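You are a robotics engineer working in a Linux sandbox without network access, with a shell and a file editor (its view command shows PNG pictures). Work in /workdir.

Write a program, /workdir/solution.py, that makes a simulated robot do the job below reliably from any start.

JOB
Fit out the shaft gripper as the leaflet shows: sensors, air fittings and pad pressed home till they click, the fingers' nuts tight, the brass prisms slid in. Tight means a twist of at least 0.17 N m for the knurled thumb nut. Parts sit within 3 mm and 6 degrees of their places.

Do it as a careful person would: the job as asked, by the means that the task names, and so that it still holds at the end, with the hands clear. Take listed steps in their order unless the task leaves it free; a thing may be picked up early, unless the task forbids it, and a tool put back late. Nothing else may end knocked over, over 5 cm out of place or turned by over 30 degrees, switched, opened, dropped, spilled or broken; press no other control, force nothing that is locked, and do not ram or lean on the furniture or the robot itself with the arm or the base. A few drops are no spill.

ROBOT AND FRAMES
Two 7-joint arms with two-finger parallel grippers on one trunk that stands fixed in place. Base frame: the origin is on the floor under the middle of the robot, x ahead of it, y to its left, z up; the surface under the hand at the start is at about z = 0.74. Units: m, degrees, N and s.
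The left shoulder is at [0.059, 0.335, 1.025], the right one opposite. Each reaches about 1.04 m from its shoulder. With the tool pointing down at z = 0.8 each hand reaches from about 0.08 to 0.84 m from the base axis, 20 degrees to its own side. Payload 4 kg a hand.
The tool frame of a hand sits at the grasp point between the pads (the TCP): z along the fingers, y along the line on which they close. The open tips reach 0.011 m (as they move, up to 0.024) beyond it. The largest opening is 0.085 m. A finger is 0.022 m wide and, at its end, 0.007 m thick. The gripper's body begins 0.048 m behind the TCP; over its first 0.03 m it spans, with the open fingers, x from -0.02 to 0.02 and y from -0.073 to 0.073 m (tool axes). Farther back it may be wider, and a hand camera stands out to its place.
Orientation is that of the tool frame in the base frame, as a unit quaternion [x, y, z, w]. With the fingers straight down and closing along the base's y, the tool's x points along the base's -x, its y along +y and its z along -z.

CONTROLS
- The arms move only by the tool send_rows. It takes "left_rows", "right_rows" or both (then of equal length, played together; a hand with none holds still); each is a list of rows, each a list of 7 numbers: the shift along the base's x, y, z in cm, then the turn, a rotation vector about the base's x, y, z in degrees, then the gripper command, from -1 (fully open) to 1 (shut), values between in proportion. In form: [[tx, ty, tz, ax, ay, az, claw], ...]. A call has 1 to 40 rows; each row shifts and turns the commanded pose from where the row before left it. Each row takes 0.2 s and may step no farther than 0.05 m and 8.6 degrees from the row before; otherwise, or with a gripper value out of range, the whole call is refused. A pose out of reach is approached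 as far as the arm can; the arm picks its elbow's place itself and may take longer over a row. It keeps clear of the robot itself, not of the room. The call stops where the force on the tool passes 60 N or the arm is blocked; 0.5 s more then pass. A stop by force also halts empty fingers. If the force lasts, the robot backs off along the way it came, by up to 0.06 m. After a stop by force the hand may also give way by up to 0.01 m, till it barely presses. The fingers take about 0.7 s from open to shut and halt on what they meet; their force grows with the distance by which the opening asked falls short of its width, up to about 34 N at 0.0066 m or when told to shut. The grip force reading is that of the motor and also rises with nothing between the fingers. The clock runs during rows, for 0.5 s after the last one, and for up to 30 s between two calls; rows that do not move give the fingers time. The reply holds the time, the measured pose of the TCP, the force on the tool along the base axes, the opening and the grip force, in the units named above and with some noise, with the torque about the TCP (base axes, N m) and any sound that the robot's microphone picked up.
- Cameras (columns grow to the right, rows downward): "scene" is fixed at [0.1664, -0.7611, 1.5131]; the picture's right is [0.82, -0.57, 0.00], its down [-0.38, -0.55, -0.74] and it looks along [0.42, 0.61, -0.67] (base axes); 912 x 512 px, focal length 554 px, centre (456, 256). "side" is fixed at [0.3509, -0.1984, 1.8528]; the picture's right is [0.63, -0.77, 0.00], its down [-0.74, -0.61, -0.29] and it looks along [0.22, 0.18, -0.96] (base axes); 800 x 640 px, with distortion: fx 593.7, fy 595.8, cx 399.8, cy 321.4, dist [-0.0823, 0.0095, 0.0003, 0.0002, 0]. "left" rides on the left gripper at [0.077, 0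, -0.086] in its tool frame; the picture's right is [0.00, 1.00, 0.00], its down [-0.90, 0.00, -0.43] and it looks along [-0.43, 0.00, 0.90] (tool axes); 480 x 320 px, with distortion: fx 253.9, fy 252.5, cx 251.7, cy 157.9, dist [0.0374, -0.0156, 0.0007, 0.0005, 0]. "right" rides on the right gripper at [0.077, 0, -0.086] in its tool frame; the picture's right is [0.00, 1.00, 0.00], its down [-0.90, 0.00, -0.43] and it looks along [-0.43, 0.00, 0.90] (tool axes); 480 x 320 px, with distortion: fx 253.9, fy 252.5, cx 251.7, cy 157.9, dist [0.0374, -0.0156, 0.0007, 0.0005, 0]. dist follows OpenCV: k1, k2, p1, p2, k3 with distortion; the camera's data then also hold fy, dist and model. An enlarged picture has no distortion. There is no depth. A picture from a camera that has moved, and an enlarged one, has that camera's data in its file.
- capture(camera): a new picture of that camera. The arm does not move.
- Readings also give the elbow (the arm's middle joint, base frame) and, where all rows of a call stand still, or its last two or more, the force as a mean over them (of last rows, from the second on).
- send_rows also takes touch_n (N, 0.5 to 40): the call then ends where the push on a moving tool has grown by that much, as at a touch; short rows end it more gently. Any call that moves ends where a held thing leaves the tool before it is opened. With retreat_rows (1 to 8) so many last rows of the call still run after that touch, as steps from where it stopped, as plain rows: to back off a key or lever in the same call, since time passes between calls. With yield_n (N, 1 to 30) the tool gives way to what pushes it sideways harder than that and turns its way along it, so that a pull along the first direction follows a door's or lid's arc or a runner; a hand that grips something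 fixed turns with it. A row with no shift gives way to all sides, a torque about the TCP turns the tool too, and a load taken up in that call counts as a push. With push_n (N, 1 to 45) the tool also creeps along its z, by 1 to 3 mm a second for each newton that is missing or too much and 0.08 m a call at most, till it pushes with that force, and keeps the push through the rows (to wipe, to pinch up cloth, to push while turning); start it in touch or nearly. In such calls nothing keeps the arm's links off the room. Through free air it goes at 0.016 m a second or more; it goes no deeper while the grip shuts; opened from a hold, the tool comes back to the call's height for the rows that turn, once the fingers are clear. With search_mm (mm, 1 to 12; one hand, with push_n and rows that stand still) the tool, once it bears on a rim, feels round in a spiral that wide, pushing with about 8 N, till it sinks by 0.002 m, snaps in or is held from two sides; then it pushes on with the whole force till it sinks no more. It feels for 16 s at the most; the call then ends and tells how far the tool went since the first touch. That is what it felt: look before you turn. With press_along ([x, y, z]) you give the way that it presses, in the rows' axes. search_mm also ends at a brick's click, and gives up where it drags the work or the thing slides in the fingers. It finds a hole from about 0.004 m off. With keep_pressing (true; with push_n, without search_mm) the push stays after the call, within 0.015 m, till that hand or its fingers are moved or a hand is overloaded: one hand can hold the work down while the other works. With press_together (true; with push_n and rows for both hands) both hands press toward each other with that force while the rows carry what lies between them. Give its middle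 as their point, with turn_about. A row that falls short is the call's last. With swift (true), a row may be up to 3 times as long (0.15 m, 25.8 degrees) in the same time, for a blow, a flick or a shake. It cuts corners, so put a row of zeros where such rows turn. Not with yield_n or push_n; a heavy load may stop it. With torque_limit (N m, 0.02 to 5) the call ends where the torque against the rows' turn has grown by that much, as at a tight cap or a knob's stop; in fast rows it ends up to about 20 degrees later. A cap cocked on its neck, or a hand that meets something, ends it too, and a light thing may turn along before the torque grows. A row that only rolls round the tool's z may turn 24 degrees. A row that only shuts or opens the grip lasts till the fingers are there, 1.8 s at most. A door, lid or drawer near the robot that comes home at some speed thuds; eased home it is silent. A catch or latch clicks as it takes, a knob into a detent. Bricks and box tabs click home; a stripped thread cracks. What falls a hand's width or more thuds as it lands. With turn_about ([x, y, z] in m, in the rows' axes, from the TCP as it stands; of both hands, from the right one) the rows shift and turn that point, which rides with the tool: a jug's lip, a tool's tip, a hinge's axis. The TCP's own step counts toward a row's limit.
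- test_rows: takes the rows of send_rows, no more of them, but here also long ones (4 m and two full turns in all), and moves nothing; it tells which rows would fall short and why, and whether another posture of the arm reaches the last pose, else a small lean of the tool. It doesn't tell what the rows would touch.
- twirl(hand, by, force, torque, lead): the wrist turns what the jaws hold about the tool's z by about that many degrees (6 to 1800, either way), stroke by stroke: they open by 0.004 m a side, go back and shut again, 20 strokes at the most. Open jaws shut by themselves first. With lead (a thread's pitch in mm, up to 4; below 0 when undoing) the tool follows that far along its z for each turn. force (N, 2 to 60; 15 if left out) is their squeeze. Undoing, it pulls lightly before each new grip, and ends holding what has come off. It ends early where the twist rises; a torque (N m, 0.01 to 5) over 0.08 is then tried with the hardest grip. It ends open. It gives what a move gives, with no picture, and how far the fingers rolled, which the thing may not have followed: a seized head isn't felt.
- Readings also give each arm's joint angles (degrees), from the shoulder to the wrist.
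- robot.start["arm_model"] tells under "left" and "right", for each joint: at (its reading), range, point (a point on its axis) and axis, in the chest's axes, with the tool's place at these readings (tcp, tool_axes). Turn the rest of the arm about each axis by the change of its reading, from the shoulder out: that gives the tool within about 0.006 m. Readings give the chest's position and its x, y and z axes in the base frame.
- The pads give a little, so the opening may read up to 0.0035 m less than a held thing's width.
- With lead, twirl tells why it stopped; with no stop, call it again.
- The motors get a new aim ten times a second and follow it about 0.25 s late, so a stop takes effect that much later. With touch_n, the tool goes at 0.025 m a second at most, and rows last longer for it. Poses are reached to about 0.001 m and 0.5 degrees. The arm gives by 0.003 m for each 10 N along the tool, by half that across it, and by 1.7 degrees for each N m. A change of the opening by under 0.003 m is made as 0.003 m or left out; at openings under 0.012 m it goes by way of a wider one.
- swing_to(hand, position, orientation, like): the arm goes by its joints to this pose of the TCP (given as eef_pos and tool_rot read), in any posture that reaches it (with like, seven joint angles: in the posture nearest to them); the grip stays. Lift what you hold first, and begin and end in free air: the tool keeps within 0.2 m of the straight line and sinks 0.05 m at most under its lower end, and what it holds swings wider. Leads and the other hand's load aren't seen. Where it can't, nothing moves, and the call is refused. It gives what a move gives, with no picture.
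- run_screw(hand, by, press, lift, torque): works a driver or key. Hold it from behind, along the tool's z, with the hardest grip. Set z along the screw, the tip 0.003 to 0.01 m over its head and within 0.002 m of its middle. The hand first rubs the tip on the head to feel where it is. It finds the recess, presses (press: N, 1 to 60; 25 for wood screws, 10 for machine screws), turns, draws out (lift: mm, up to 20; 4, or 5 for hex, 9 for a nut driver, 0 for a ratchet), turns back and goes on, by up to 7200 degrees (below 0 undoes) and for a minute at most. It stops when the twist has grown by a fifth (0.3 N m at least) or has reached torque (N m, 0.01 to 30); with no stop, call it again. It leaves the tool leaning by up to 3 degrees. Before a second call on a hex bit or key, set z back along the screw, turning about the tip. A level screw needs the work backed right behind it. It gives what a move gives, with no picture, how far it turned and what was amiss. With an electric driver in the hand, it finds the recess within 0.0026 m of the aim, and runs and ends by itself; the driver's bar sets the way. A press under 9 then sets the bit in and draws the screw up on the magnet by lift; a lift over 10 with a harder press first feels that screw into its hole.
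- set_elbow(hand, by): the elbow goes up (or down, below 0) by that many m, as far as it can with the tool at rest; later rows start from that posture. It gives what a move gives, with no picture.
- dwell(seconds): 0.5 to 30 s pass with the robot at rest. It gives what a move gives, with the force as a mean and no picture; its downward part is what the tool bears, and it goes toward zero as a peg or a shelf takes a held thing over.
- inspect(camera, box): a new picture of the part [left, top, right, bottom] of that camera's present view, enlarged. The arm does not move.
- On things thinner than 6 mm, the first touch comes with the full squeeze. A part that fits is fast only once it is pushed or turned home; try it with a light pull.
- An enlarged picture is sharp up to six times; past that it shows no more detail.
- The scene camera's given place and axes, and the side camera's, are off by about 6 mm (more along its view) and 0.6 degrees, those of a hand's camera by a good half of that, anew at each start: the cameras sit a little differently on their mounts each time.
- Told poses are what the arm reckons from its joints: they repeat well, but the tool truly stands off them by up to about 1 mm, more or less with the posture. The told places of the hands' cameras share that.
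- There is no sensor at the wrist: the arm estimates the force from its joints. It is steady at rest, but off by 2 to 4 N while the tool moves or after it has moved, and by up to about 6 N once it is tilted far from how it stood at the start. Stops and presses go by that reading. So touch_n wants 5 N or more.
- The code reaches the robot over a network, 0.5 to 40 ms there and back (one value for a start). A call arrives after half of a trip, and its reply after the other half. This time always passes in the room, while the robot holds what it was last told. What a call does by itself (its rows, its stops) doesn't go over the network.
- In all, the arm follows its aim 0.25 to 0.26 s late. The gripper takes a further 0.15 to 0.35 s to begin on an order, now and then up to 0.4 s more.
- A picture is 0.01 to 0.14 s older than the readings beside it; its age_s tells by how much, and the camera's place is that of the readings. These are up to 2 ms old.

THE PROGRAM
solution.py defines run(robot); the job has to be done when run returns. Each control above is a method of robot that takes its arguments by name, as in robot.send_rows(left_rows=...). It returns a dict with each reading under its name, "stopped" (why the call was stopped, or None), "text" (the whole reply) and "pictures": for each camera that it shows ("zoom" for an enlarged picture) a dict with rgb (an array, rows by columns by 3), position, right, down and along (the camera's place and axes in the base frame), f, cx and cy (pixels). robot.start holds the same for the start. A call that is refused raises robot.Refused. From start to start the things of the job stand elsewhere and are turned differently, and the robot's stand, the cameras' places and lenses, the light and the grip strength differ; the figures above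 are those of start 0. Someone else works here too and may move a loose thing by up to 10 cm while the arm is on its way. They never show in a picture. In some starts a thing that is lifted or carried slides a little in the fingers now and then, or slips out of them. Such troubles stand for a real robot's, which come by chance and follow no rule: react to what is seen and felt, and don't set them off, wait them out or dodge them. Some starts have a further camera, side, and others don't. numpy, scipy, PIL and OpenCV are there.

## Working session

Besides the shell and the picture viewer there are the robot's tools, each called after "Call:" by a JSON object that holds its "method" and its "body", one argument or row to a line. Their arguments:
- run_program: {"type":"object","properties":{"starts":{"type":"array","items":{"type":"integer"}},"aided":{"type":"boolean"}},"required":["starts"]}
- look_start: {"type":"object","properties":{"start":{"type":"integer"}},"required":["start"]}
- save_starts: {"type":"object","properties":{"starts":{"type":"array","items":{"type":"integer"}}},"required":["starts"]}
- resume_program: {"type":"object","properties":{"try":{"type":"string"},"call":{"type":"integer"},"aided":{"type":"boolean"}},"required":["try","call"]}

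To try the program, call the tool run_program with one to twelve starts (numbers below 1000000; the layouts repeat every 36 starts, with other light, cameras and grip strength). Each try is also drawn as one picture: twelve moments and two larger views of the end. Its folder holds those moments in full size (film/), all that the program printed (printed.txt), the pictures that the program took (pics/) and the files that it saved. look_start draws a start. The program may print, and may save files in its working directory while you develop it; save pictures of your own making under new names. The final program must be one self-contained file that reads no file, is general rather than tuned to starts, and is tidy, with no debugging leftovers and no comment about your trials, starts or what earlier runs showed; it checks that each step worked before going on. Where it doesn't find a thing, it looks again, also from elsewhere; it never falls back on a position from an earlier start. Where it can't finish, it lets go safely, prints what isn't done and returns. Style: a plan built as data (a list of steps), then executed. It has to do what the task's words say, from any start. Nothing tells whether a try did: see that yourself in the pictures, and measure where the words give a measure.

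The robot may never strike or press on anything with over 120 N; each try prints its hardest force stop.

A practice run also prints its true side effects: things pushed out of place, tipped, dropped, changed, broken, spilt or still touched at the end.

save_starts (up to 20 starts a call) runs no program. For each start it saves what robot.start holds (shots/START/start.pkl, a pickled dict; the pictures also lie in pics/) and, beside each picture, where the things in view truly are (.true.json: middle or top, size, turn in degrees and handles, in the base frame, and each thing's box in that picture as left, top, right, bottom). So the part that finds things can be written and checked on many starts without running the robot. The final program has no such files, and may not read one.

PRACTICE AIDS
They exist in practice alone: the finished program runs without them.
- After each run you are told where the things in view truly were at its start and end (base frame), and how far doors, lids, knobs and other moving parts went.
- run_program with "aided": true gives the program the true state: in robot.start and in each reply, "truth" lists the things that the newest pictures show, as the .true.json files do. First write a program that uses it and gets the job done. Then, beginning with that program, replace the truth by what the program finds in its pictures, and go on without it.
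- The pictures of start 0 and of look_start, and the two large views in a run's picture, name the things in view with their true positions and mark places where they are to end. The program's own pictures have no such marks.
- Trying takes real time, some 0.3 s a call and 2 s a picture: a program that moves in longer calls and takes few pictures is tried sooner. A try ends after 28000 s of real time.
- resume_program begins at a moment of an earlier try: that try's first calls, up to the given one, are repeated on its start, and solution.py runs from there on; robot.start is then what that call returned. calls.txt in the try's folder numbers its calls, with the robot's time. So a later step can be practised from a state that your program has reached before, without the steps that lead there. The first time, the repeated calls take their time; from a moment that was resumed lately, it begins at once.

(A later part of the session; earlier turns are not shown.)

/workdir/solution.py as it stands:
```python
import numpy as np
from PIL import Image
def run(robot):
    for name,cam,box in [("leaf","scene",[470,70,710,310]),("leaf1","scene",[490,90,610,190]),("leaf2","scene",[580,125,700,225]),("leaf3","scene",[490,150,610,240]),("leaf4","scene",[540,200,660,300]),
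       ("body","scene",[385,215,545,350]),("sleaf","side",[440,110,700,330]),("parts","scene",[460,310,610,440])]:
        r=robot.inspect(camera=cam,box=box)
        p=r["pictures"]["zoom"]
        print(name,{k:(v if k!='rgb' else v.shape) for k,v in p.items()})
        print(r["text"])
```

View /workdir/runs/003_start0/pics/002_zoom.png

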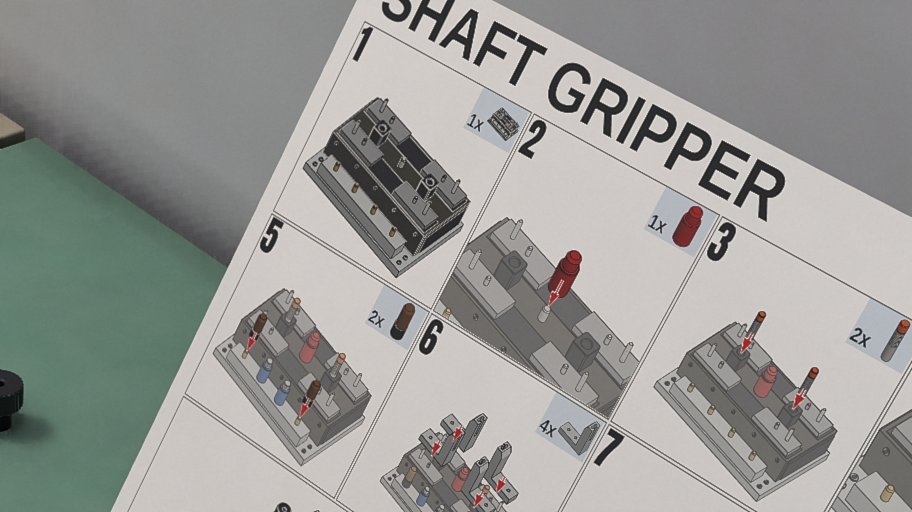

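View /workdir/runs/003_start0/pics/007_zoom.png

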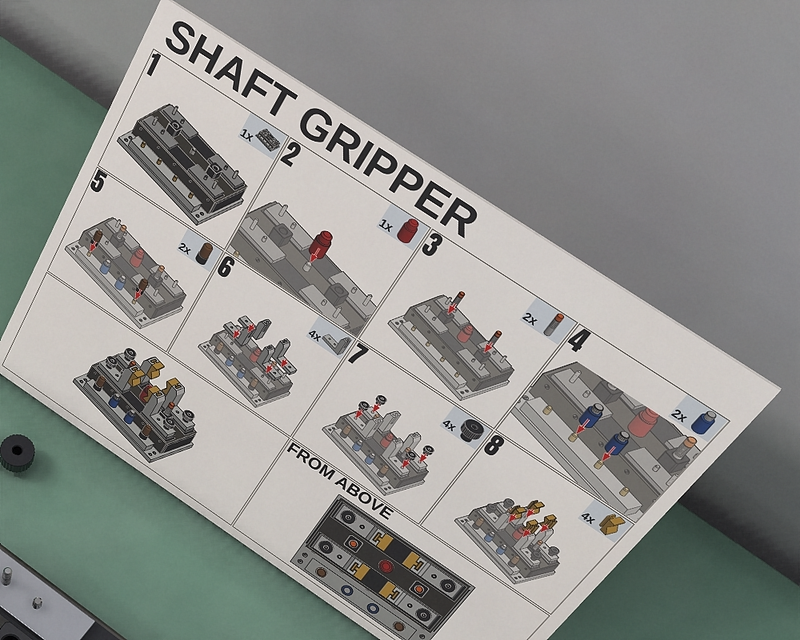

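View /workdir/runs/003_start0/pics/006_zoom.png

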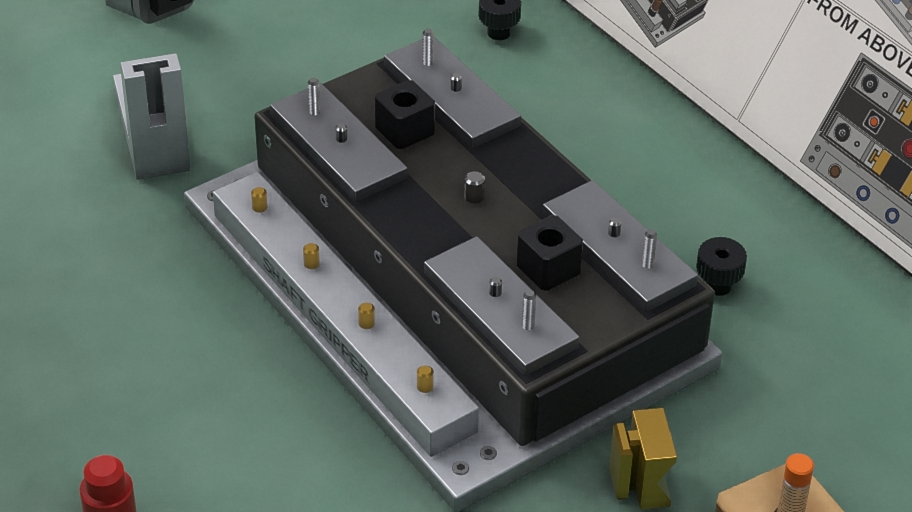

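View /workdir/runs/003_start0/pics/008_zoom.png

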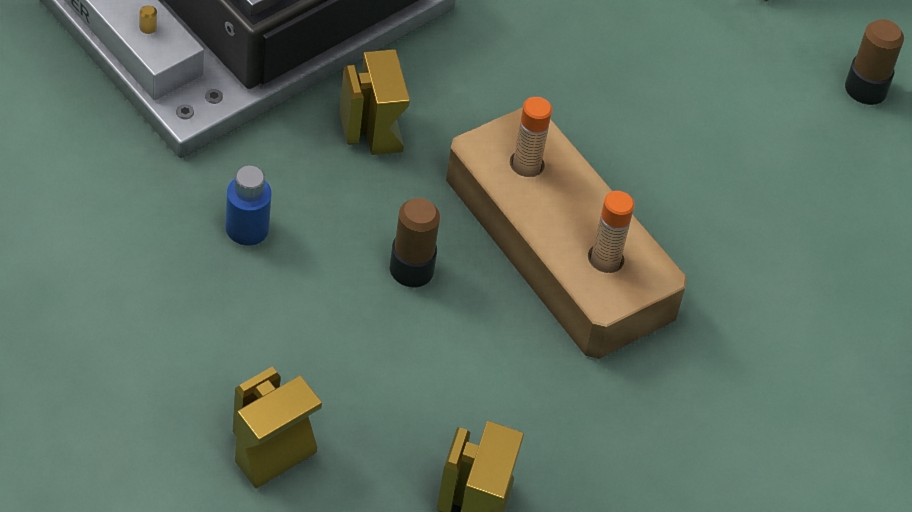

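View /workdir/runs/003_start0/pics/005_zoom.png

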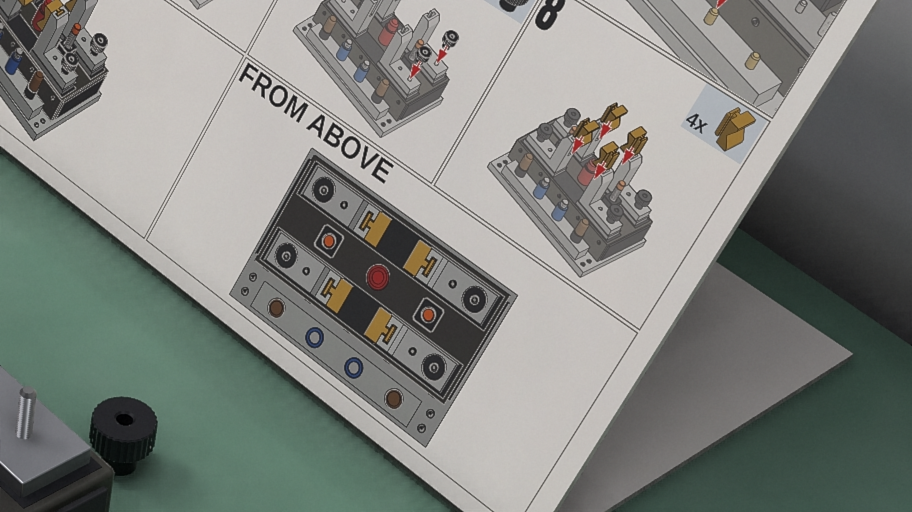

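```bash
cd /workdir; mkdir -p v; python3 - <<'EOF'
import cv2, numpy as np, pickle
for k in range(3):
    ims=[]
    for s in range(k*12,k*12+12):
        im=cv2.imread(f'shots/{s}/pics/000_scene.png'); im=cv2.resize(im,(608,341),interpolation=cv2.INTER_AREA)
        cv2.putText(im,str(s),(5,25),0,0.8,(0,255,255),2); ims.append(im)
    cv2.imwrite(f'v/m{k}.jpg',np.vstack([np.hstack(ims[i:i+3]) for i in range(0,12,3)]))
for s in range(36):
    d=pickle.load(open(f'shots/{s}/start.pkl','rb'))
    P=d['pictures']
    print(s,d['left_eef_pos'],d['right_eef_pos'],d['chest position'],P['scene']['position'],P['scene']['f'],P['side']['position'] if 'side' in P else None,P['left']['f'],P['right']['f'],P['left']['rgb'].shape)
EOF
```

```text
0 [0.5168, 0.1674, 0.998] [0.4267, -0.171, 1.0675] [0.0001, 0.0002, 1.0248] [ 0.1664 -0.7611  1.5131] 554.4 [ 0.3509 -0.1984  1.8528] 253.9 253.9 (320, 480, 3)
1 [0.5117, 0.363, 1.0289] [0.465, -0.5763, 1.0394] [0.0, 0.0001, 1.025] [ 0.9131 -0.5318  1.7457] 621.7 [ 0.1004 -0.1298  1.9035] 253.9 253.9 (320, 480, 3)
2 [0.4604, 0.3638, 1.0552] [0.4398, -0.1354, 1.066] [0.0, 0.0001, 1.0248] [0.7352 0.8686 1.51  ] 514.7 [ 0.1689 -0.2696  2.1666] 253.9 253.9 (320, 480, 3)
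3 [0.4723, 0.2686, 1.0843] [0.4526, -0.0818, 1.0595] [0.0002, 0.0002, 1.0248] [0.0708 0.8453 1.4113] 703.4 [0.4507 0.1319 1.9225] 253.9 253.9 (320, 480, 3)
4 [0.4151, 0.3505, 1.0857] [0.3745, -0.0336, 1.0423] [-0.0, -0.0, 1.0249] [ 0.2857 -0.5812  1.4315] 527.1 [0.7713 0.2264 2.179 ] 253.9 253.9 (320, 480, 3)
5 [0.4708, 0.2717, 1.0391] [0.4479, -0.1061, 1.0668] [0.0001, 0.0001, 1.0246] [ 0.6759 -0.7259  1.4314] 560.4 [0.3019 0.4129 1.8442] 253.9 253.9 (320, 480, 3)
6 [0.44, 0.1338, 1.0648] [0.4837, -0.2476, 1.0346] [-0.0, -0.0001, 1.0249] [ 0.398  -0.8662  1.4426] 610.0 [ 0.8056 -0.095   1.8059] 253.9 253.9 (320, 480, 3)
7 [0.5148, 0.2868, 1.0228] [0.5238, -0.1447, 1.0233] [-0.0, -0.0001, 1.0248] [ 0.2782 -0.6664  1.5388] 524.7 [0.7272 0.271  2.2289] 253.9 253.9 (320, 480, 3)
8 [0.5373, 0.3223, 1.0017] [0.5292, -0.1263, 1.0031] [-0.0001, -0.0001, 1.0249] [0.8913 0.7416 1.5013] 531.1 [ 0.1558 -0.2305  2.1939] 253.9 253.9 (320, 480, 3)
9 [0.4506, 0.0925, 1.0947] [0.4088, -0.2101, 1.1054] [0.0001, -0.0001, 1.0248] [0.2316 0.6856 1.4506] 556.5 [ 0.1552 -0.3898  2.1347] 253.9 253.9 (320, 480, 3)
10 [0.4792, 0.2564, 1.0158] [0.4303, -0.1621, 1.0938] [-0.0, -0.0001, 1.0248] [ 0.1957 -0.8989  1.7583] 703.4 [ 0.7371 -0.1572  1.798 ] 253.9 253.9 (320, 480, 3)
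11 [0.4977, 0.2184, 1.0245] [0.5278, -0.1288, 1.0031] [-0.0001, -0.0003, 1.0249] [ 0.1086 -1.0552  1.608 ] 703.4 [ 0.4006 -0.2434  1.8828] 253.9 253.9 (320, 480, 3)
12 [0.4873, 0.2393, 1.0584] [0.5064, -0.1964, 1.0128] [0.0001, 0.0, 1.025] [0.8976 0.8729 1.9317] 703.4 [ 0.3086 -0.0035  1.8651] 253.9 253.9 (320, 480, 3)
13 [0.4964, 0.2217, 1.0289] [0.4445, -0.1169, 1.0827] [-0.0001, -0.0, 1.0249] [ 0.1245 -0.9028  1.5501] 703.4 [0.7717 0.3632 1.8084] 253.9 253.9 (320, 480, 3)
14 [0.5135, 0.1757, 1.0332] [0.4881, -0.239, 1.0379] [-0.0001, 0.0, 1.0248] [0.8942 0.5346 1.7015] 489.9 [0.2944 0.2633 1.8613] 253.9 253.9 (320, 480, 3)
15 [0.4158, 0.1963, 1.0906] [0.4387, -0.1385, 1.0475] [-0.0, 0.0001, 1.0248] [0.5764 1.0253 1.8748] 703.4 [0.3012 0.2623 1.8734] 253.9 253.9 (320, 480, 3)
16 [0.4495, 0.3045, 1.0392] [0.5135, -0.1782, 1.04] [0.0, -0.0, 1.0247] [ 0.9597 -0.7445  1.889 ] 665.5 [0.3563 0.0084 1.8516] 253.9 253.9 (320, 480, 3)
17 [0.4488, 0.3066, 1.0718] [0.4444, -0.117, 1.0358] [-0.0, -0.0, 1.0249] [ 0.3267 -0.7562  1.4904] 622.4 [ 0.3587 -0.0081  1.8785] 253.9 253.9 (320, 480, 3)
18 [0.479, 0.4363, 1.0766] [0.4468, -0.1087, 1.0597] [-0.0, 0.0, 1.0247] [0.8512 0.5344 1.7445] 513.1 [0.14   0.1267 2.24  ] 253.9 253.9 (320, 480, 3)
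19 [0.419, 0.1894, 1.0974] [0.4753, -0.2636, 1.054] [-0.0001, -0.0001, 1.0247] [0.2766 0.7438 1.4252] 509.2 [0.1904 0.0227 2.1549] 253.9 253.9 (320, 480, 3)
20 [0.4556, 0.2962, 1.0752] [0.3743, -0.0374, 1.0961] [0.0, 0.0, 1.025] [ 0.1491 -0.9518  1.7353] 703.4 [ 0.3204 -0.0264  1.8892] 253.9 253.9 (320, 480, 3)
21 [0.4955, 0.2234, 1.0633] [0.5113, -0.1834, 1.0192] [-0.0, 0.0, 1.0249] [0.906  0.8045 1.9527] 703.4 [0.2268 0.2334 1.8352] 253.9 253.9 (320, 480, 3)
22 [0.4009, 0.2252, 1.0921] [0.4874, -0.2401, 1.0139] [0.0002, 0.0001, 1.0248] [0.8352 0.5594 1.6224] 565.4 [ 0.1598 -0.3662  2.1718] 253.9 253.9 (320, 480, 3)
23 [0.502, 0.2074, 1.0465] [0.4242, -0.1771, 1.0691] [0.0001, 0.0, 1.0247] [0.1146 0.723  1.4058] 697.3 [0.7555 0.1209 2.1786] 253.9 253.9 (320, 480, 3)
24 [0.435, 0.1493, 1.0785] [0.4925, -0.2298, 1.0008] [0.0001, -0.0001, 1.0248] [0.3453 0.7207 1.5201] 530.6 [ 0.7771 -0.1062  2.2456] 253.9 253.9 (320, 480, 3)
25 [0.4694, 0.2739, 1.0297] [0.4374, -0.1419, 1.0513] [-0.0, -0.0, 1.0248] [0.7965 0.481  1.7028] 623.3 [ 0.2654 -0.1899  2.174 ] 253.9 253.9 (320, 480, 3)
26 [0.4764, 0.2614, 1.0829] [0.4257, -0.1724, 1.0858] [0.0, -0.0002, 1.0246] [0.2777 0.8968 1.4349] 559.5 [0.2203 0.0127 1.8583] 253.9 253.9 (320, 480, 3)
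27 [0.5197, 0.1605, 1.0129] [0.4816, -0.2504, 1.0714] [0.0001, -0.0001, 1.0248] [0.8383 0.5764 1.6081] 602.8 [0.2995 0.2888 1.8601] 253.9 253.9 (320, 480, 3)
28 [0.4761, 0.2626, 1.0036] [0.5097, -0.1896, 1.0097] [-0.0, -0.0002, 1.0249] [0.7675 0.6724 1.5658] 519.3 [0.242  0.0805 1.8676] 253.9 253.9 (320, 480, 3)
29 [0.495, 0.2242, 1.05] [0.4398, -0.1347, 1.0513] [0.0, -0.0001, 1.0247] [ 0.2917 -0.5932  1.5641] 553.8 [0.8735 0.053  1.8265] 253.9 253.9 (320, 480, 3)
30 [0.4515, 0.4351, 1.0696] [0.3757, -0.0185, 1.0979] [0.0001, 0.0001, 1.0249] [ 0.322  -0.5215  1.6571] 525.4 [0.2738 0.3447 1.9304] 253.9 253.9 (320, 480, 3)
31 [0.4256, 0.174, 1.0636] [0.4943, -0.2244, 1.0385] [-0.0, 0.0001, 1.0248] [ 0.7927 -0.5515  1.7528] 455.7 [0.1706 0.3046 2.1993] 253.9 253.9 (320, 480, 3)
32 [0.4967, 0.2205, 1.0325] [0.4773, -0.2601, 0.9967] [0.0002, 0.0, 1.0247] [ 0.9432 -0.9366  1.8661] 686.6 [ 0.3849 -0.2698  1.867 ] 253.9 253.9 (320, 480, 3)
33 [0.5128, 0.1777, 1.0071] [0.4942, -0.2264, 1.0192] [0.0001, -0.0002, 1.0248] [0.128  0.803  1.4063] 703.4 [0.7062 0.1594 1.8788] 253.9 253.9 (320, 480, 3)
34 [0.5086, 0.3928, 1.0608] [0.3724, -0.0513, 1.0495] [0.0001, 0.0, 1.0248] [ 0.3172 -0.5092  1.6203] 524.7 [0.2962 0.0527 1.8377] 253.9 253.9 (320, 480, 3)
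35 [0.4627, 0.2847, 1.0439] [0.5186, -0.1621, 1.0389] [-0.0, -0.0001, 1.0249] [0.835  0.7057 1.5481] 519.7 [0.2579 0.0042 1.852 ] 253.9 253.9 (320, 480, 3)
```

View /workdir/v/m0.jpg

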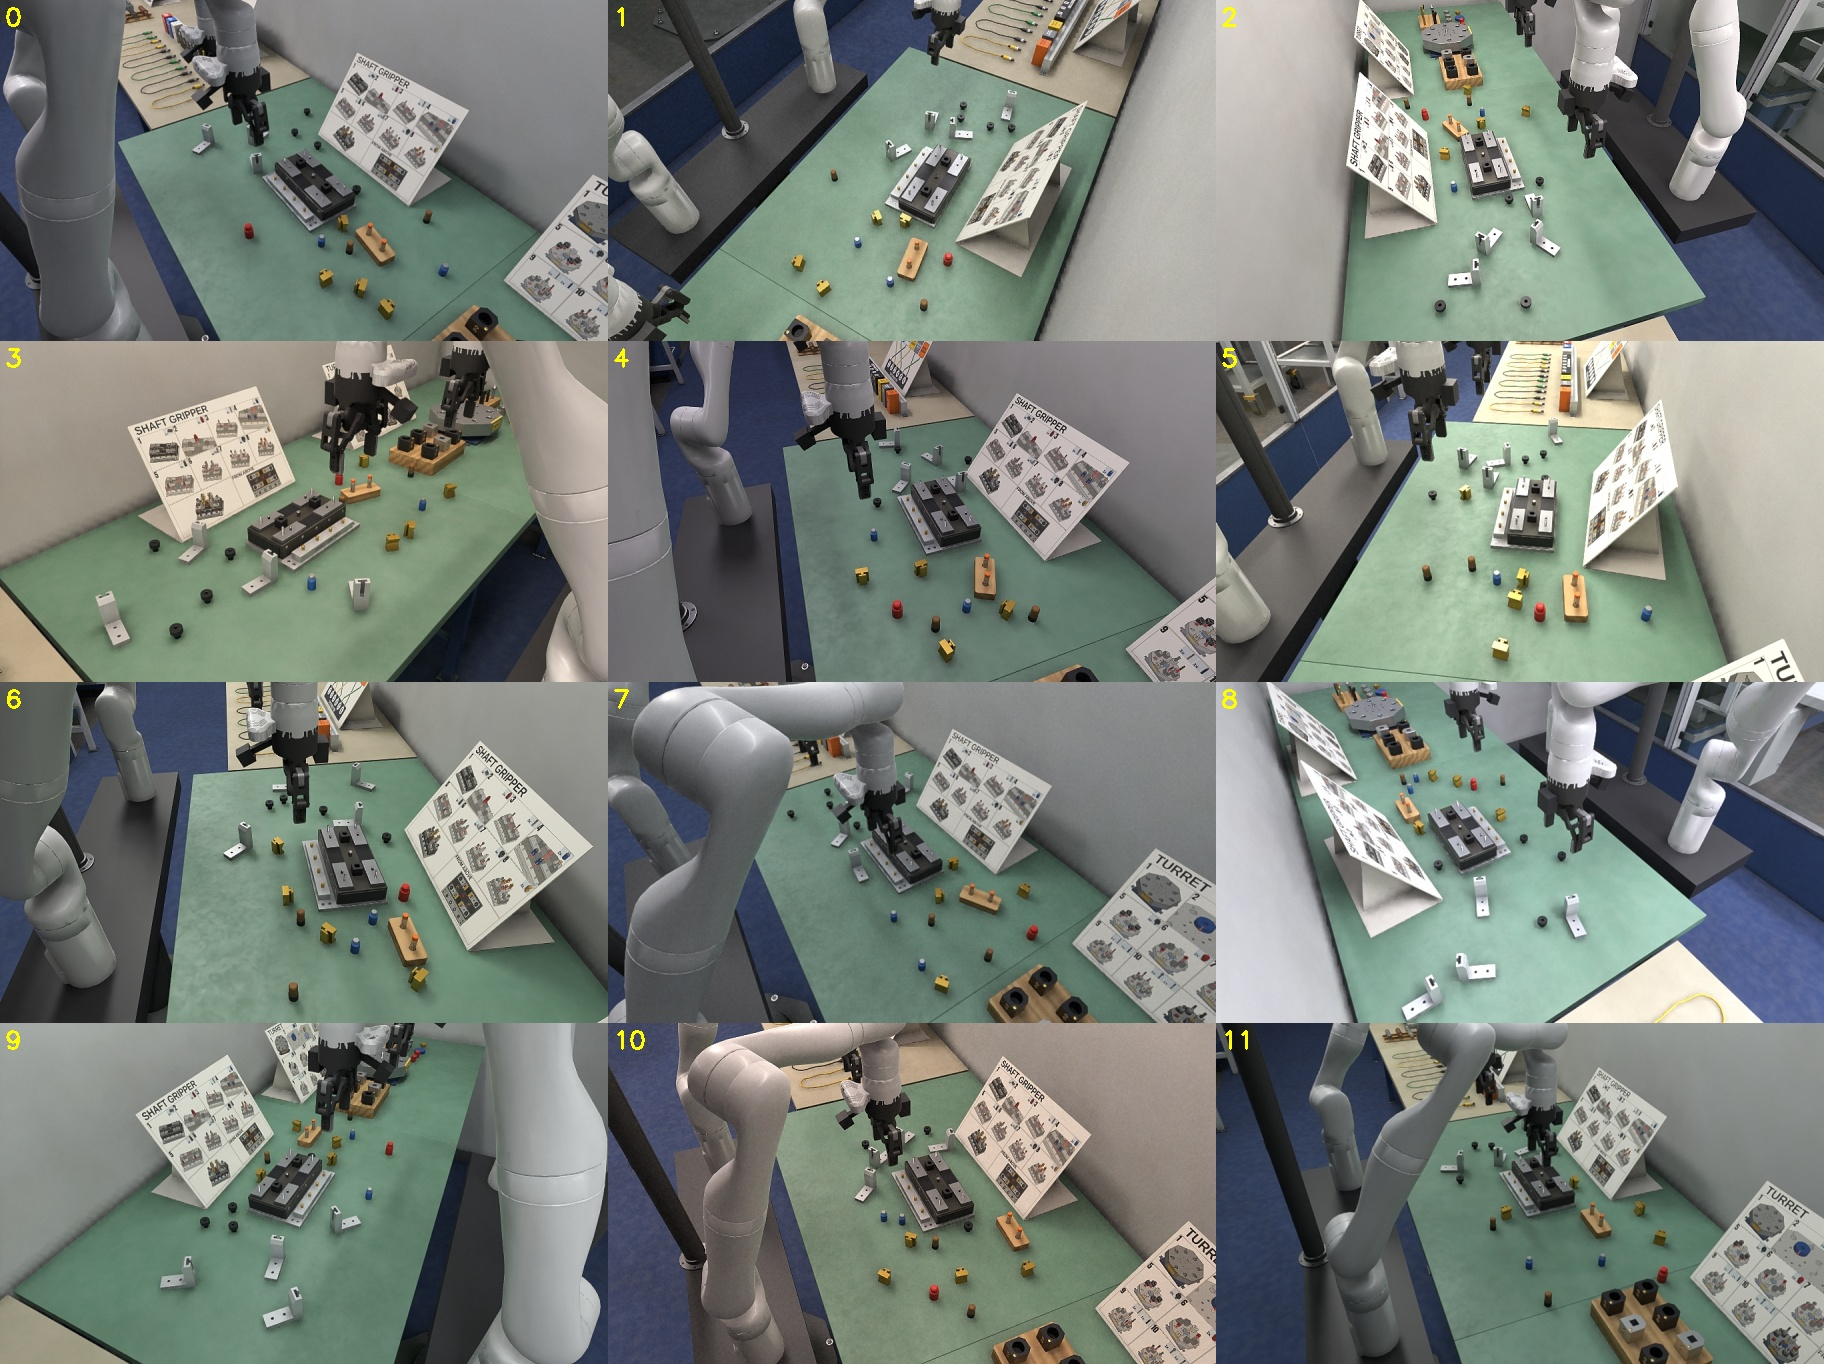

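```bash
cd /workdir; pip list 2>/dev/null | head -40; which gcc g++ cc; mkdir -p dev; cat > dev/base0.py <<'EOF'
import numpy as np, time, pickle, os
from scipy.spatial.transform import Rotation as Rot
DOWN = Rot.from_quat([0,1,0,0])
def tool(yaw, tilt=0.0):
    return Rot.from_euler('z', yaw, degrees=True) * DOWN * Rot.from_euler('y', tilt, degrees=True)
CAM=np.array([0.077,0,-0.086]); AL=np.array([-0.4315,0,0.9021])
class B:
    def __init__(s, robot):
        s.r=robot; s.last=robot.start; s.claw={'left':-1,'right':-1}; s.log=[]
    def pose(s,h):
        return np.array(s.last[h+'_eef_pos']), Rot.from_quat(s.last[h+'_tool_rot'])
    def rows(s,h,rows,**k):
        r=s.r.send_rows(**{h+'_rows':[[float(v) for v in x] for x in rows]},**k); s.last=r
        return r
    def move(s,h,p,R=None,step=0.04,ang=8,**k):
        p0,R0=s.pose(h); R=R0 if R is None else R
        d=np.array(p)-p0; w=(R*R0.inv()).as_rotvec(degrees=True)
        n=int(max(1,np.ceil(np.linalg.norm(d)/step),np.ceil(np.linalg.norm(w)/ang)))
        r=s.rows(h,[list(d*100/n)+list(w/n)+[s.claw[h]]]*n,**k)
        p1,R1=s.pose(h)
        print('move',h,np.round(p,4),'err',np.round((p1-p)*1000,1),np.round((R1*R.inv()).as_rotvec(degrees=True),2),r['stopped'],r[h+'_joint angles'],r[h+'_wrist_force'],r['time_s'])
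        return r
    def grip(s,h,c):
        s.claw[h]=c; r=s.rows(h,[[0]*6+[c]]); print('grip',c,r[h+'_opening'],r[h+'_gripper_force'],r['time_s']); return r
    def zoom(s,cam,box,tag=''):
        r=s.r.inspect(camera=cam,box=[int(round(b)) for b in box]); p=r['pictures']['zoom']
        s.log.append((tag,cam,p,{k:v for k,v in s.last.items() if k not in('pictures',)})); return p
    def cap(s,cam,tag=''):
        r=s.r.capture(camera=cam); p=r['pictures'][cam]
        s.log.append((tag,cam,p,{k:v for k,v in s.last.items() if k not in('pictures',)})); return p
    def zoom_at(s,cam,X,z,tag=''):
        if cam in('left','right'):
            p,R=s.pose(cam); c=R.inv().apply(np.array(X)-p)-CAM
            x=np.array([c[1],c@[-0.9021,0,-0.4315],c@AL]); u,v=251.7+253.9*x[0]/x[2],157.9+253.9*x[1]/x[2]; W,H=480,320
        else:
            P=s.r.start['pictures'][cam]; c=np.array(X)-P['position']; H,W=P['rgb'].shape[:2]
            u,v=P['cx']+P['f']*(c@P['right'])/(c@P['along']),P['cy']+P['f']*(c@P['down'])/(c@P['along'])
        w,hh=W/z/2,H/z/2; u=np.clip(u,w,W-w); v=np.clip(v,hh,H-hh)
        return s.zoom(cam,[u-w,v-hh,u+w,v+hh],tag)
    def view(s,h,X,yaw,tilt,dist):
        R=tool(yaw,tilt); return s.move(h,np.array(X)-R.apply(CAM+AL*dist),R)
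    def save(s): pickle.dump(s.log,open('log.pkl','wb'))
EOF
cat dev/base0.py > solution.py; cat >> solution.py <<'EOF'
def run(robot):
    b=B(robot); print(os.getcwd())
    t=time.time()
    r=b.move('left',[0.45,0.45,1.05]); print(r['text'],r.keys(),r['pictures'].keys(),time.time()-t)
    C=np.array([0.645,-0.118,0.79])
    for yaw,tilt,d in [(0,25,0.3),(0,0,0.22),(-45,0,0.25),(-90,0,0.3),(-90,25,0.32),(-135,0,0.28),(-180,0,0.25),(-180,25,0.22),(-225,0,0.28),(-270,0,0.3)]:
        b.view('right',C,yaw,tilt,d)
        b.rows('right',[[0]*6+[-1]])
        t=time.time()
        b.zoom('right',[60,40,420,280],'body'); print(time.time()-t)
        for dx in(-0.04,0.03):
            for dy in(-0.07,0.07):
                b.zoom_at('right',C+[dx,dy,0],3,'q')
    r=robot.capture(camera='right'); print(r['text'],r.keys())
    b.cap('right','raw')
    b.save()
EOF
```

```text
which: no gcc in (/usr/local/sbin:/usr/local/bin:/usr/sbin:/usr/bin:/sbin:/bin)
which: no g++ in (/usr/local/sbin:/usr/local/bin:/usr/sbin:/usr/bin:/sbin:/bin)
which: no cc in (/usr/local/sbin:/usr/local/bin:/usr/sbin:/usr/bin:/sbin:/bin)
```

Call:
{"method": "run_program", "body": {
  "starts": [0]
}}

```text
start 0: the program ran to its end; ended at 31 s after 73 calls; force stops 0; side effects: none; picture: runs/004_start0/film.png
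truly, at the start (base frame, m): gripper finger middle [0.447, 0.243, 0.776], turned 25.0 degrees; prism insert middle [0.528, -0.458, 0.758], turned -56.0 degrees; gripper finger middle [0.622, 0.179, 0.776], turned -156.0 degrees; prism insert middle [0.477, -0.393, 0.758], turned -92.0 degrees; gripper finger middle [0.548, 0.062, 0.776], turned -110.0 degrees; prism insert middle [0.543, -0.529, 0.758], turned 178.0 degrees; gripper finger middle [0.666, 0.274, 0.776], turned -145.0 degrees; prism insert middle [0.612, -0.29, 0.758], turned -28.0 degrees; knurled thumb nut middle [0.848, 0.211, 0.752], turned 36.0 degrees; knurled thumb nut middle [0.729, -0.211, 0.752], turned -160.0 degrees; knurled thumb nut middle [0.737, 0.128, 0.752], turned -151.0 degrees; knurled thumb nut middle [0.76, 0.022, 0.752], turned -165.0 degrees; proximity sensor middle [0.643, -0.358, 0.775], turned -96.0 degrees; throttle valve middle [0.723, -0.534, 0.758], turned -62.0 degrees; air silencer middle [0.816, -0.401, 0.76], turned -142.0 degrees; proximity sensor middle [0.637, -0.413, 0.775], turned -96.0 degrees
truly, at the end (base frame, m): gripper finger middle [0.447, 0.243, 0.776], turned 25.0 degrees; prism insert middle [0.528, -0.458, 0.758], turned -56.0 degrees; gripper finger middle [0.622, 0.179, 0.776], turned -156.0 degrees; prism insert middle [0.477, -0.393, 0.758], turned -92.0 degrees; gripper finger middle [0.548, 0.062, 0.776], turned -110.0 degrees; prism insert middle [0.543, -0.529, 0.758], turned 178.0 degrees; gripper finger middle [0.666, 0.274, 0.776], turned -145.0 degrees; prism insert middle [0.612, -0.29, 0.758], turned -28.0 degrees; knurled thumb nut middle [0.848, 0.211, 0.752], turned 36.0 degrees; knurled thumb nut middle [0.729, -0.211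, 0.752], turned -160.0 degrees; knurled thumb nut middle [0.737, 0.128, 0.752], turned -151.0 degrees; knurled thumb nut middle [0.76, 0.022, 0.752], turned -165.0 degrees; proximity sensor middle [0.643, -0.358, 0.775], turned -96.0 degrees; throttle valve middle [0.723, -0.534, 0.758], turned -62.0 degrees; air silencer middle [0.816, -0.401, 0.76], turned -142.0 degrees; proximity sensor middle [0.637, -0.413, 0.775], turned -96.0 degrees
3
right_gripper_force: 0.1
right_joint angles: [-10.3, 17.6, -45.6, 87.2, 12.6, 80.5, 144.0]
right_elbow: [0.1801, -0.3589, 1.4271]
left joints allow a turn about the tool's z of: [40.0, -360.0]
chest position: [0.0001, 0.0002, 1.0248]
chest axes: [[1.0, 0.0, 0.0], [0.0, 1.0, 0.0], [0.0, 0.0, 1.0]] dict_keys(['stopped', 'text', 'time_s', 'left_eef_pos', 'left_tool_rot', 'left_wrist_force', 'left_ft_torque', 'left_opening', 'left_gripper_force', 'left_joint angles', 'left_elbow', 'right_eef_pos', 'right_tool_rot', 'right_wrist_force', 'right_ft_torque', 'right_opening', 'right_gripper_force', 'right_joint angles', 'right_elbow', "left joints allow a turn about the tool's z of", 'chest position', 'chest axes', 'pictures']) dict_keys([]) 1.3224215507507324
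move right [ 0.6755 -0.118   0.9795] err [-70.1 -14.9  24.5] [-0.16 -7.05 -0.2 ] None [14.5, 60.1, -16.6, 19.4, 7.8, 117.9, 157.4] [-0.2, -0.5, 1.2] 5.7
0.4287405014038086
move right [ 0.6271 -0.118   0.9025] err [ 0.2 -0.2  0.7] [0.11 0.23 0.34] None [6.9, 50.8, -31.2, 60.5, 24.4, 74.7, 145.6] [2.9, -1.5, 2.0] 8.0
0.42928552627563477
move right [ 0.6232 -0.0962  0.9295] err [ 0.1 -0.3 -0.1] [-0.09 -0.21 -0.18] None [13.4, 48.1, -21.4, 57.3, 16.4, 77.0, 103.0] [0.8, -0.6, -0.4] 10.6
0.6261131763458252
move right [ 0.645  -0.0656  0.9746] err [-0.6  0.1  0.3] [-0.08 -0.08 -0.16] None [20.6, 51.6, -11.8, 39.8, 9.3, 89.2, 61.7] [0.0, -2.3, -0.6] 13.2
0.44852399826049805
move right [ 0.645  -0.1483  0.9995] err [ 1.1  1.  -0.8] [0.16 0.16 0.04] None [-5.9, 44.2, -24.5, 58.4, -8.2, 75.3, 80.3] [3.0, -1.6, 0.9] 16.1
0.6558473110198975
move right [ 0.676  -0.087   0.9566] err [0.6 0.  0.5] [-0.3   0.12 -0.23] None [20.9, 56.4, -2.4, 32.2, 2.3, 91.7, 22.6] [1.1, -0.2, 0.4] 19.6
0.4794309139251709
move right [ 0.6759 -0.118   0.9295] err [-0.4 -0.3  0.6] [ 0.11 -0.23 -0.  ] None [20.5, 53.3, 4.8, 43.4, -3.9, 83.2, -17.2] [1.0, -0.5, 0.0] 22.4
0.6279802322387695
move right [ 0.6137 -0.118   0.8995] err [ 0.4 -0.1 -0.1] [-0.07  0.04  0.34] None [35.1, 33.1, 13.3, 96.4, 6.6, 28.5, -30.3] [-0.2, -1.3, -0.9] 24.7
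0.4216306209564209
move right [ 0.676  -0.149   0.9566] err [-0.2  1.  -0.1] [-0.04 -0.11 -0.03] None [21.9, 51.4, 16.5, 43.3, -12.8, 86.5, -55.7] [-0.8, -1.2, 0.4] 27.5
0.6766908168792725
move right [ 0.645  -0.1704  0.9746] err [0.1 0.1 0.2] [-0.08  0.08 -0.49] None [25.6, 45.5, 25.6, 53.5, -18.1, 84.3, -95.6] [0.0, -1.3, -0.9] 30.1
0.45919299125671387
taken dict_keys(['stopped', 'text', 'taken', 'pictures'])
```

```bash
ls /workdir/runs/*/
```

```text
/workdir/runs/003_start0/:
calls.txt
film
film.png
pics
printed.txt
solution.py

/workdir/runs/004_start0/:
calls.txt
film
film.png
log.pkl
pics
printed.txt
solution.py
```

```bash
cd /workdir; head -12 runs/004_start0/printed.txt; cat > dev/mont.py <<'EOF'
import cv2, numpy as np
def mont(ims, cols, path, scale=1.0, labels=None, rgb=True):
    out=[]
    H,W=ims[0].shape[:2]; W=int(W*scale); H=int(H*scale)
    for i,im in enumerate(ims):
        if im.ndim==2: im=np.dstack([im]*3)
        im=cv2.resize(np.ascontiguousarray(im[...,::-1] if rgb else im),(W,H),interpolation=cv2.INTER_AREA if W<im.shape[1] else cv2.INTER_CUBIC)
        cv2.putText(im,str(labels[i] if labels is not None else i),(4,16),0,0.5,(0,255,255),1,cv2.LINE_AA); out.append(im)
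    while len(out)%cols: out.append(np.zeros_like(out[0]))
    cv2.imwrite(path,np.vstack([np.hstack(out[i:i+cols]) for i in range(0,len(out),cols)]))
EOF
cd dev; python3 - <<'EOF'
import pickle
from mont import *
L=pickle.load(open('../runs/004_start0/log.pkl','rb'))
idx=[0,5,10,20,30,35,6,7,8,9,36,50]
mont([L[i][2]['rgb'] for i in idx],3,'../v/a.png',labels=idx)
for i in (5,6,50): print({k:v for k,v in L[i][2].items() if k!='rgb'})
EOF
```

```text
/workdir/runs/004_start0
move left [0.45 0.45 1.05] err [ 0.5 -1.6  0.4] [ 0.    0.   -0.11] None [-58.7, 24.8, -62.1, 88.0, 22.1, 80.5, 175.1] [-0.5, 0.7, -0.5] 2.9
time_s: 2.9
left_eef_pos: [0.4505, 0.4484, 1.0504]
left_tool_rot: [0.0, 1.0, 0.0, 0.0]
left_wrist_force: [-0.5, 0.7, -0.5]
left_ft_torque: [-0.09, -0.02, 0.05]
left_opening: 0.0853
left_gripper_force: 0.1
left_joint angles: [-58.7, 24.8, -62.1, 88.0, 22.1, 80.5, 175.1]
left_elbow: [0.1411, 0.481, 1.409]
right_eef_pos: [0.4266, -0.1712, 1.0675]
{'position': array([ 0.5504, -0.1171,  0.9889]), 'right': array([-0.0061,  1.    ,  0.0013]), 'down': array([0.9035, 0.005 , 0.4285]), 'along': array([ 0.4285,  0.0038, -0.9035]), 'f': 339.3, 'cx': 255.3, 'cy': 157.3, 'age_s': 0.097}
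{'position': array([ 0.5504, -0.1171,  0.9889]), 'right': array([-0.0061,  1.    ,  0.0013]), 'down': array([0.9035, 0.005 , 0.4285]), 'along': array([ 0.4285,  0.0038, -0.9035]), 'f': 758.4, 'cx': 498.8, 'cy': 295.5, 'age_s': 0.084}
{'position': array([ 0.6444, -0.2459,  1.0603]), 'right': array([-1.    ,  0.0053,  0.0021]), 'down': array([0.0056, 0.9033, 0.4291]), 'along': array([ 3.000e-04,  4.291e-01, -9.033e-01]), 'f': 253.9, 'cx': 251.7, 'cy': 157.9, 'fy': 252.5, 'dist': array([ 0.0374, -0.0156,  0.0007,  0.0005,  0.    ]), 'model': 'radial', 'age_s': 0.077}
```

View /workdir/v/a.png

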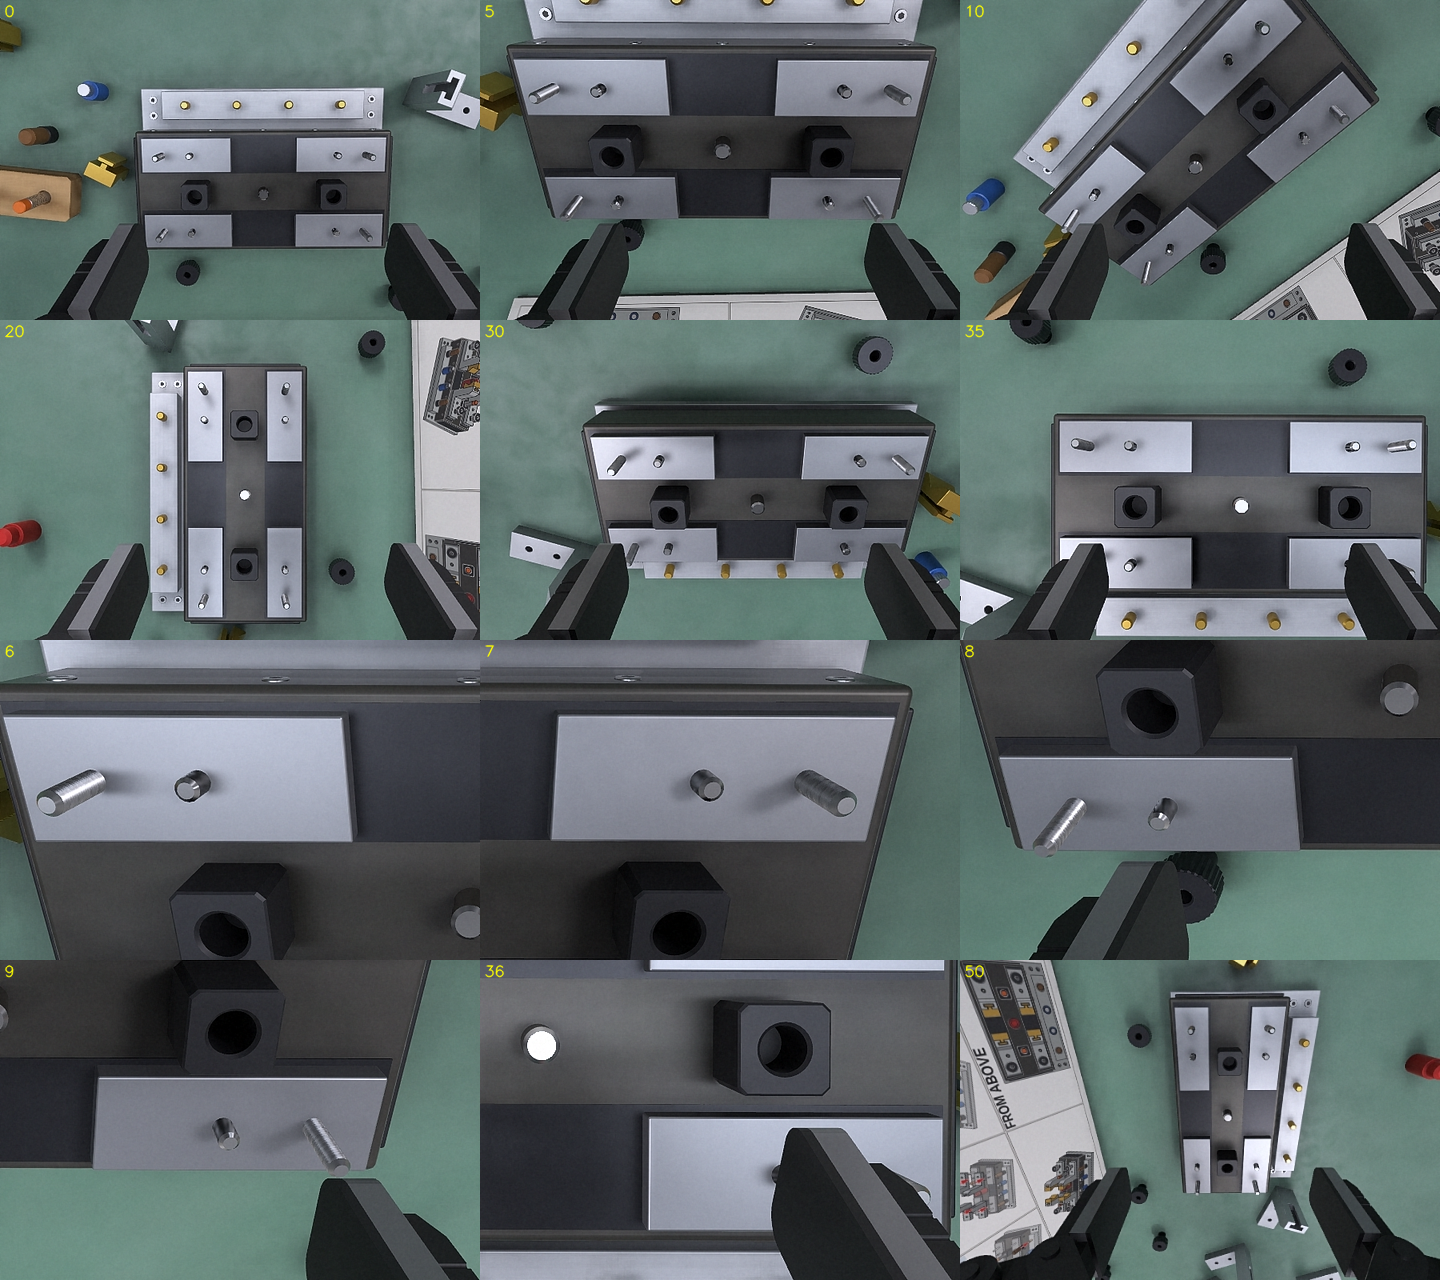

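```bash
cd /workdir; cat dev/base0.py > solution.py; cat >> solution.py <<'EOF'
def run(robot):
    b=B(robot)
    b.move('right',[0.45,-0.45,1.05])
    C=np.array([0.645,-0.1,0.79])
    for yaw,tilt,d in [(0,0,0.26),(45,0,0.25),(90,0,0.3),(135,0,0.28),(180,0,0.25),(180,35,0.25),(225,0,0.28)]:
        b.view('left',C,yaw,tilt,d); b.rows('left',[[0]*6+[-1]])
        b.zoom('left',[60,40,420,280],'body')
        for dy in(-0.06,0.06): b.zoom_at('left',C+[0,dy,0],2.2,'q')
    F=np.array([0.447,0.243,0.776])
    b.move('left',[0.5,0.2,1.0])
    for yaw,tilt,d in [(250,0,0.19),(205,0,0.19),(160,0,0.19),(115,0,0.19),(70,0,0.19),(25,-15,0.2),(25,25,0.19)]:
        b.view('left',F,yaw,tilt,d); b.rows('left',[[0]*6+[-1]])
        b.zoom_at('left',F,2.2,'finger')
        b.zoom_at('left',F+[0.028,0.013,0.03],4.5,'fingertop')
    N=np.array([0.737,0.128,0.752])
    b.move('left',[0.6,0.15,1.0],tool(25))
    for yaw,tilt,d in [(25,-25,0.24),(25,0,0.2),(115,0,0.2),(200,25,0.19)]:
        b.view('left',N,yaw,tilt,d); b.rows('left',[[0]*6+[-1]])
        b.zoom_at('left',N,5,'nut')
    b.move('left',[0.5,0.4,1.05],tool(90))
    for tag,X in [('prism',[0.477,-0.393,0.758]),('valve',[0.723,-0.534,0.758]),('silencer',[0.816,-0.401,0.76]),('sensor',[0.637,-0.413,0.775]),('pad',[0.38,-0.168,0.758])]:
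        b.move('right',[X[0],X[1],0.95],tool(-10))
        for yaw,tilt,d in [(-10,-30,0.24),(-10,0,0.19),(-90,0,0.19),(-135,0,0.19),(-180,25,0.18)]+([(-225,0,0.18),(-270,0,0.18),(-180,-30,0.22)] if tag=='prism' else []):
            b.view('right',X,yaw,tilt,d); b.rows('right',[[0]*6+[-1]])
            b.zoom_at('right',X,4 if tag!='sensor' else 2,tag)
    b.save(); print(' '*3000)
EOF
```

```text
(no output)
```

Call:
{"method": "run_program", "body": {
  "starts": [0],
  "aided": true
}}

```text
start 0: the program ran to its end; ended at 163 s after 168 calls; force stops 0; side effects: none; picture: runs/005_start0/film.png
truly, at the start (base frame, m): gripper finger middle [0.447, 0.243, 0.776], turned 25.0 degrees; prism insert middle [0.528, -0.458, 0.758], turned -56.0 degrees; gripper finger middle [0.622, 0.179, 0.776], turned -156.0 degrees; prism insert middle [0.477, -0.393, 0.758], turned -92.0 degrees; gripper finger middle [0.548, 0.062, 0.776], turned -110.0 degrees; prism insert middle [0.543, -0.529, 0.758], turned 178.0 degrees; gripper finger middle [0.666, 0.274, 0.776], turned -145.0 degrees; prism insert middle [0.612, -0.29, 0.758], turned -28.0 degrees; knurled thumb nut middle [0.848, 0.211, 0.752], turned 36.0 degrees; knurled thumb nut middle [0.729, -0.211, 0.752], turned -160.0 degrees; knurled thumb nut middle [0.737, 0.128, 0.752], turned -151.0 degrees; knurled thumb nut middle [0.76, 0.022, 0.752], turned -165.0 degrees; proximity sensor middle [0.643, -0.358, 0.775], turned -96.0 degrees; throttle valve middle [0.723, -0.534, 0.758], turned -62.0 degrees; air silencer middle [0.816, -0.401, 0.76], turned -142.0 degrees; proximity sensor middle [0.637, -0.413, 0.775], turned -96.0 degrees
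truly, at the end (base frame, m): gripper finger middle [0.447, 0.243, 0.776], turned 25.0 degrees; prism insert middle [0.528, -0.458, 0.758], turned -56.0 degrees; gripper finger middle [0.622, 0.179, 0.776], turned -156.0 degrees; prism insert middle [0.477, -0.393, 0.758], turned -92.0 degrees; gripper finger middle [0.548, 0.062, 0.776], turned -110.0 degrees; prism insert middle [0.543, -0.529, 0.758], turned 178.0 degrees; gripper finger middle [0.666, 0.274, 0.776], turned -145.0 degrees; prism insert middle [0.612, -0.29, 0.758], turned -28.0 degrees; knurled thumb nut middle [0.848, 0.211, 0.752], turned 36.0 degrees; knurled thumb nut middle [0.729, -0.211, 0.752], turned -160.0 degrees; knurled thumb nut middle [0.737, 0.128, 0.752], turned -151.0 degrees; knurled thumb nut middle [0.76, 0.022, 0.752], turned -165.0 degrees; proximity sensor middle [0.643, -0.358, 0.775], turned -96.0 degrees; throttle valve middle [0.723, -0.534, 0.758], turned -62.0 degrees; air silencer middle [0.816, -0.401, 0.76], turned -142.0 degrees; proximity sensor middle [0.637, -0.413, 0.775], turned -96.0 degrees
```

```bash
cd /workdir/dev; python3 - <<'EOF'
import pickle
from mont import *
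L=pickle.load(open('../runs/005_start0/log.pkl','rb'))
print([(i,l[0]) for i,l in enumerate(L)])
idx=[i for i,l in enumerate(L) if l[0] in('finger','fingertop','nut')]
idx=[21,23,27,31,33,24,28,34,35,36,38,22]
mont([L[i][2]['rgb'] for i in idx],3,'../v/a.png',labels=idx)
idx=[39,41,42,43,45,47,51,52,57,61,62,66]
mont([L[i][2]['rgb'] for i in idx],3,'../v/b.png',labels=idx)
EOF
```

```text
[(0, 'body'), (1, 'q'), (2, 'q'), (3, 'body'), (4, 'q'), (5, 'q'), (6, 'body'), (7, 'q'), (8, 'q'), (9, 'body'), (10, 'q'), (11, 'q'), (12, 'body'), (13, 'q'), (14, 'q'), (15, 'body'), (16, 'q'), (17, 'q'), (18, 'body'), (19, 'q'), (20, 'q'), (21, 'finger'), (22, 'fingertop'), (23, 'finger'), (24, 'fingertop'), (25, 'finger'), (26, 'fingertop'), (27, 'finger'), (28, 'fingertop'), (29, 'finger'), (30, 'fingertop'), (31, 'finger'), (32, 'fingertop'), (33, 'finger'), (34, 'fingertop'), (35, 'nut'), (36, 'nut'), (37, 'nut'), (38, 'nut'), (39, 'prism'), (40, 'prism'), (41, 'prism'), (42, 'prism'), (43, 'prism'), (44, 'prism'), (45, 'prism'), (46, 'prism'), (47, 'valve'), (48, 'valve'), (49, 'valve'), (50, 'valve'), (51, 'valve'), (52, 'silencer'), (53, 'silencer'), (54, 'silencer'), (55, 'silencer'), (56, 'silencer'), (57, 'sensor'), (58, 'sensor'), (59, 'sensor'), (60, 'sensor'), (61, 'sensor'), (62, 'pad'), (63, 'pad'), (64, 'pad'), (65, 'pad'), (66, 'pad')]
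```

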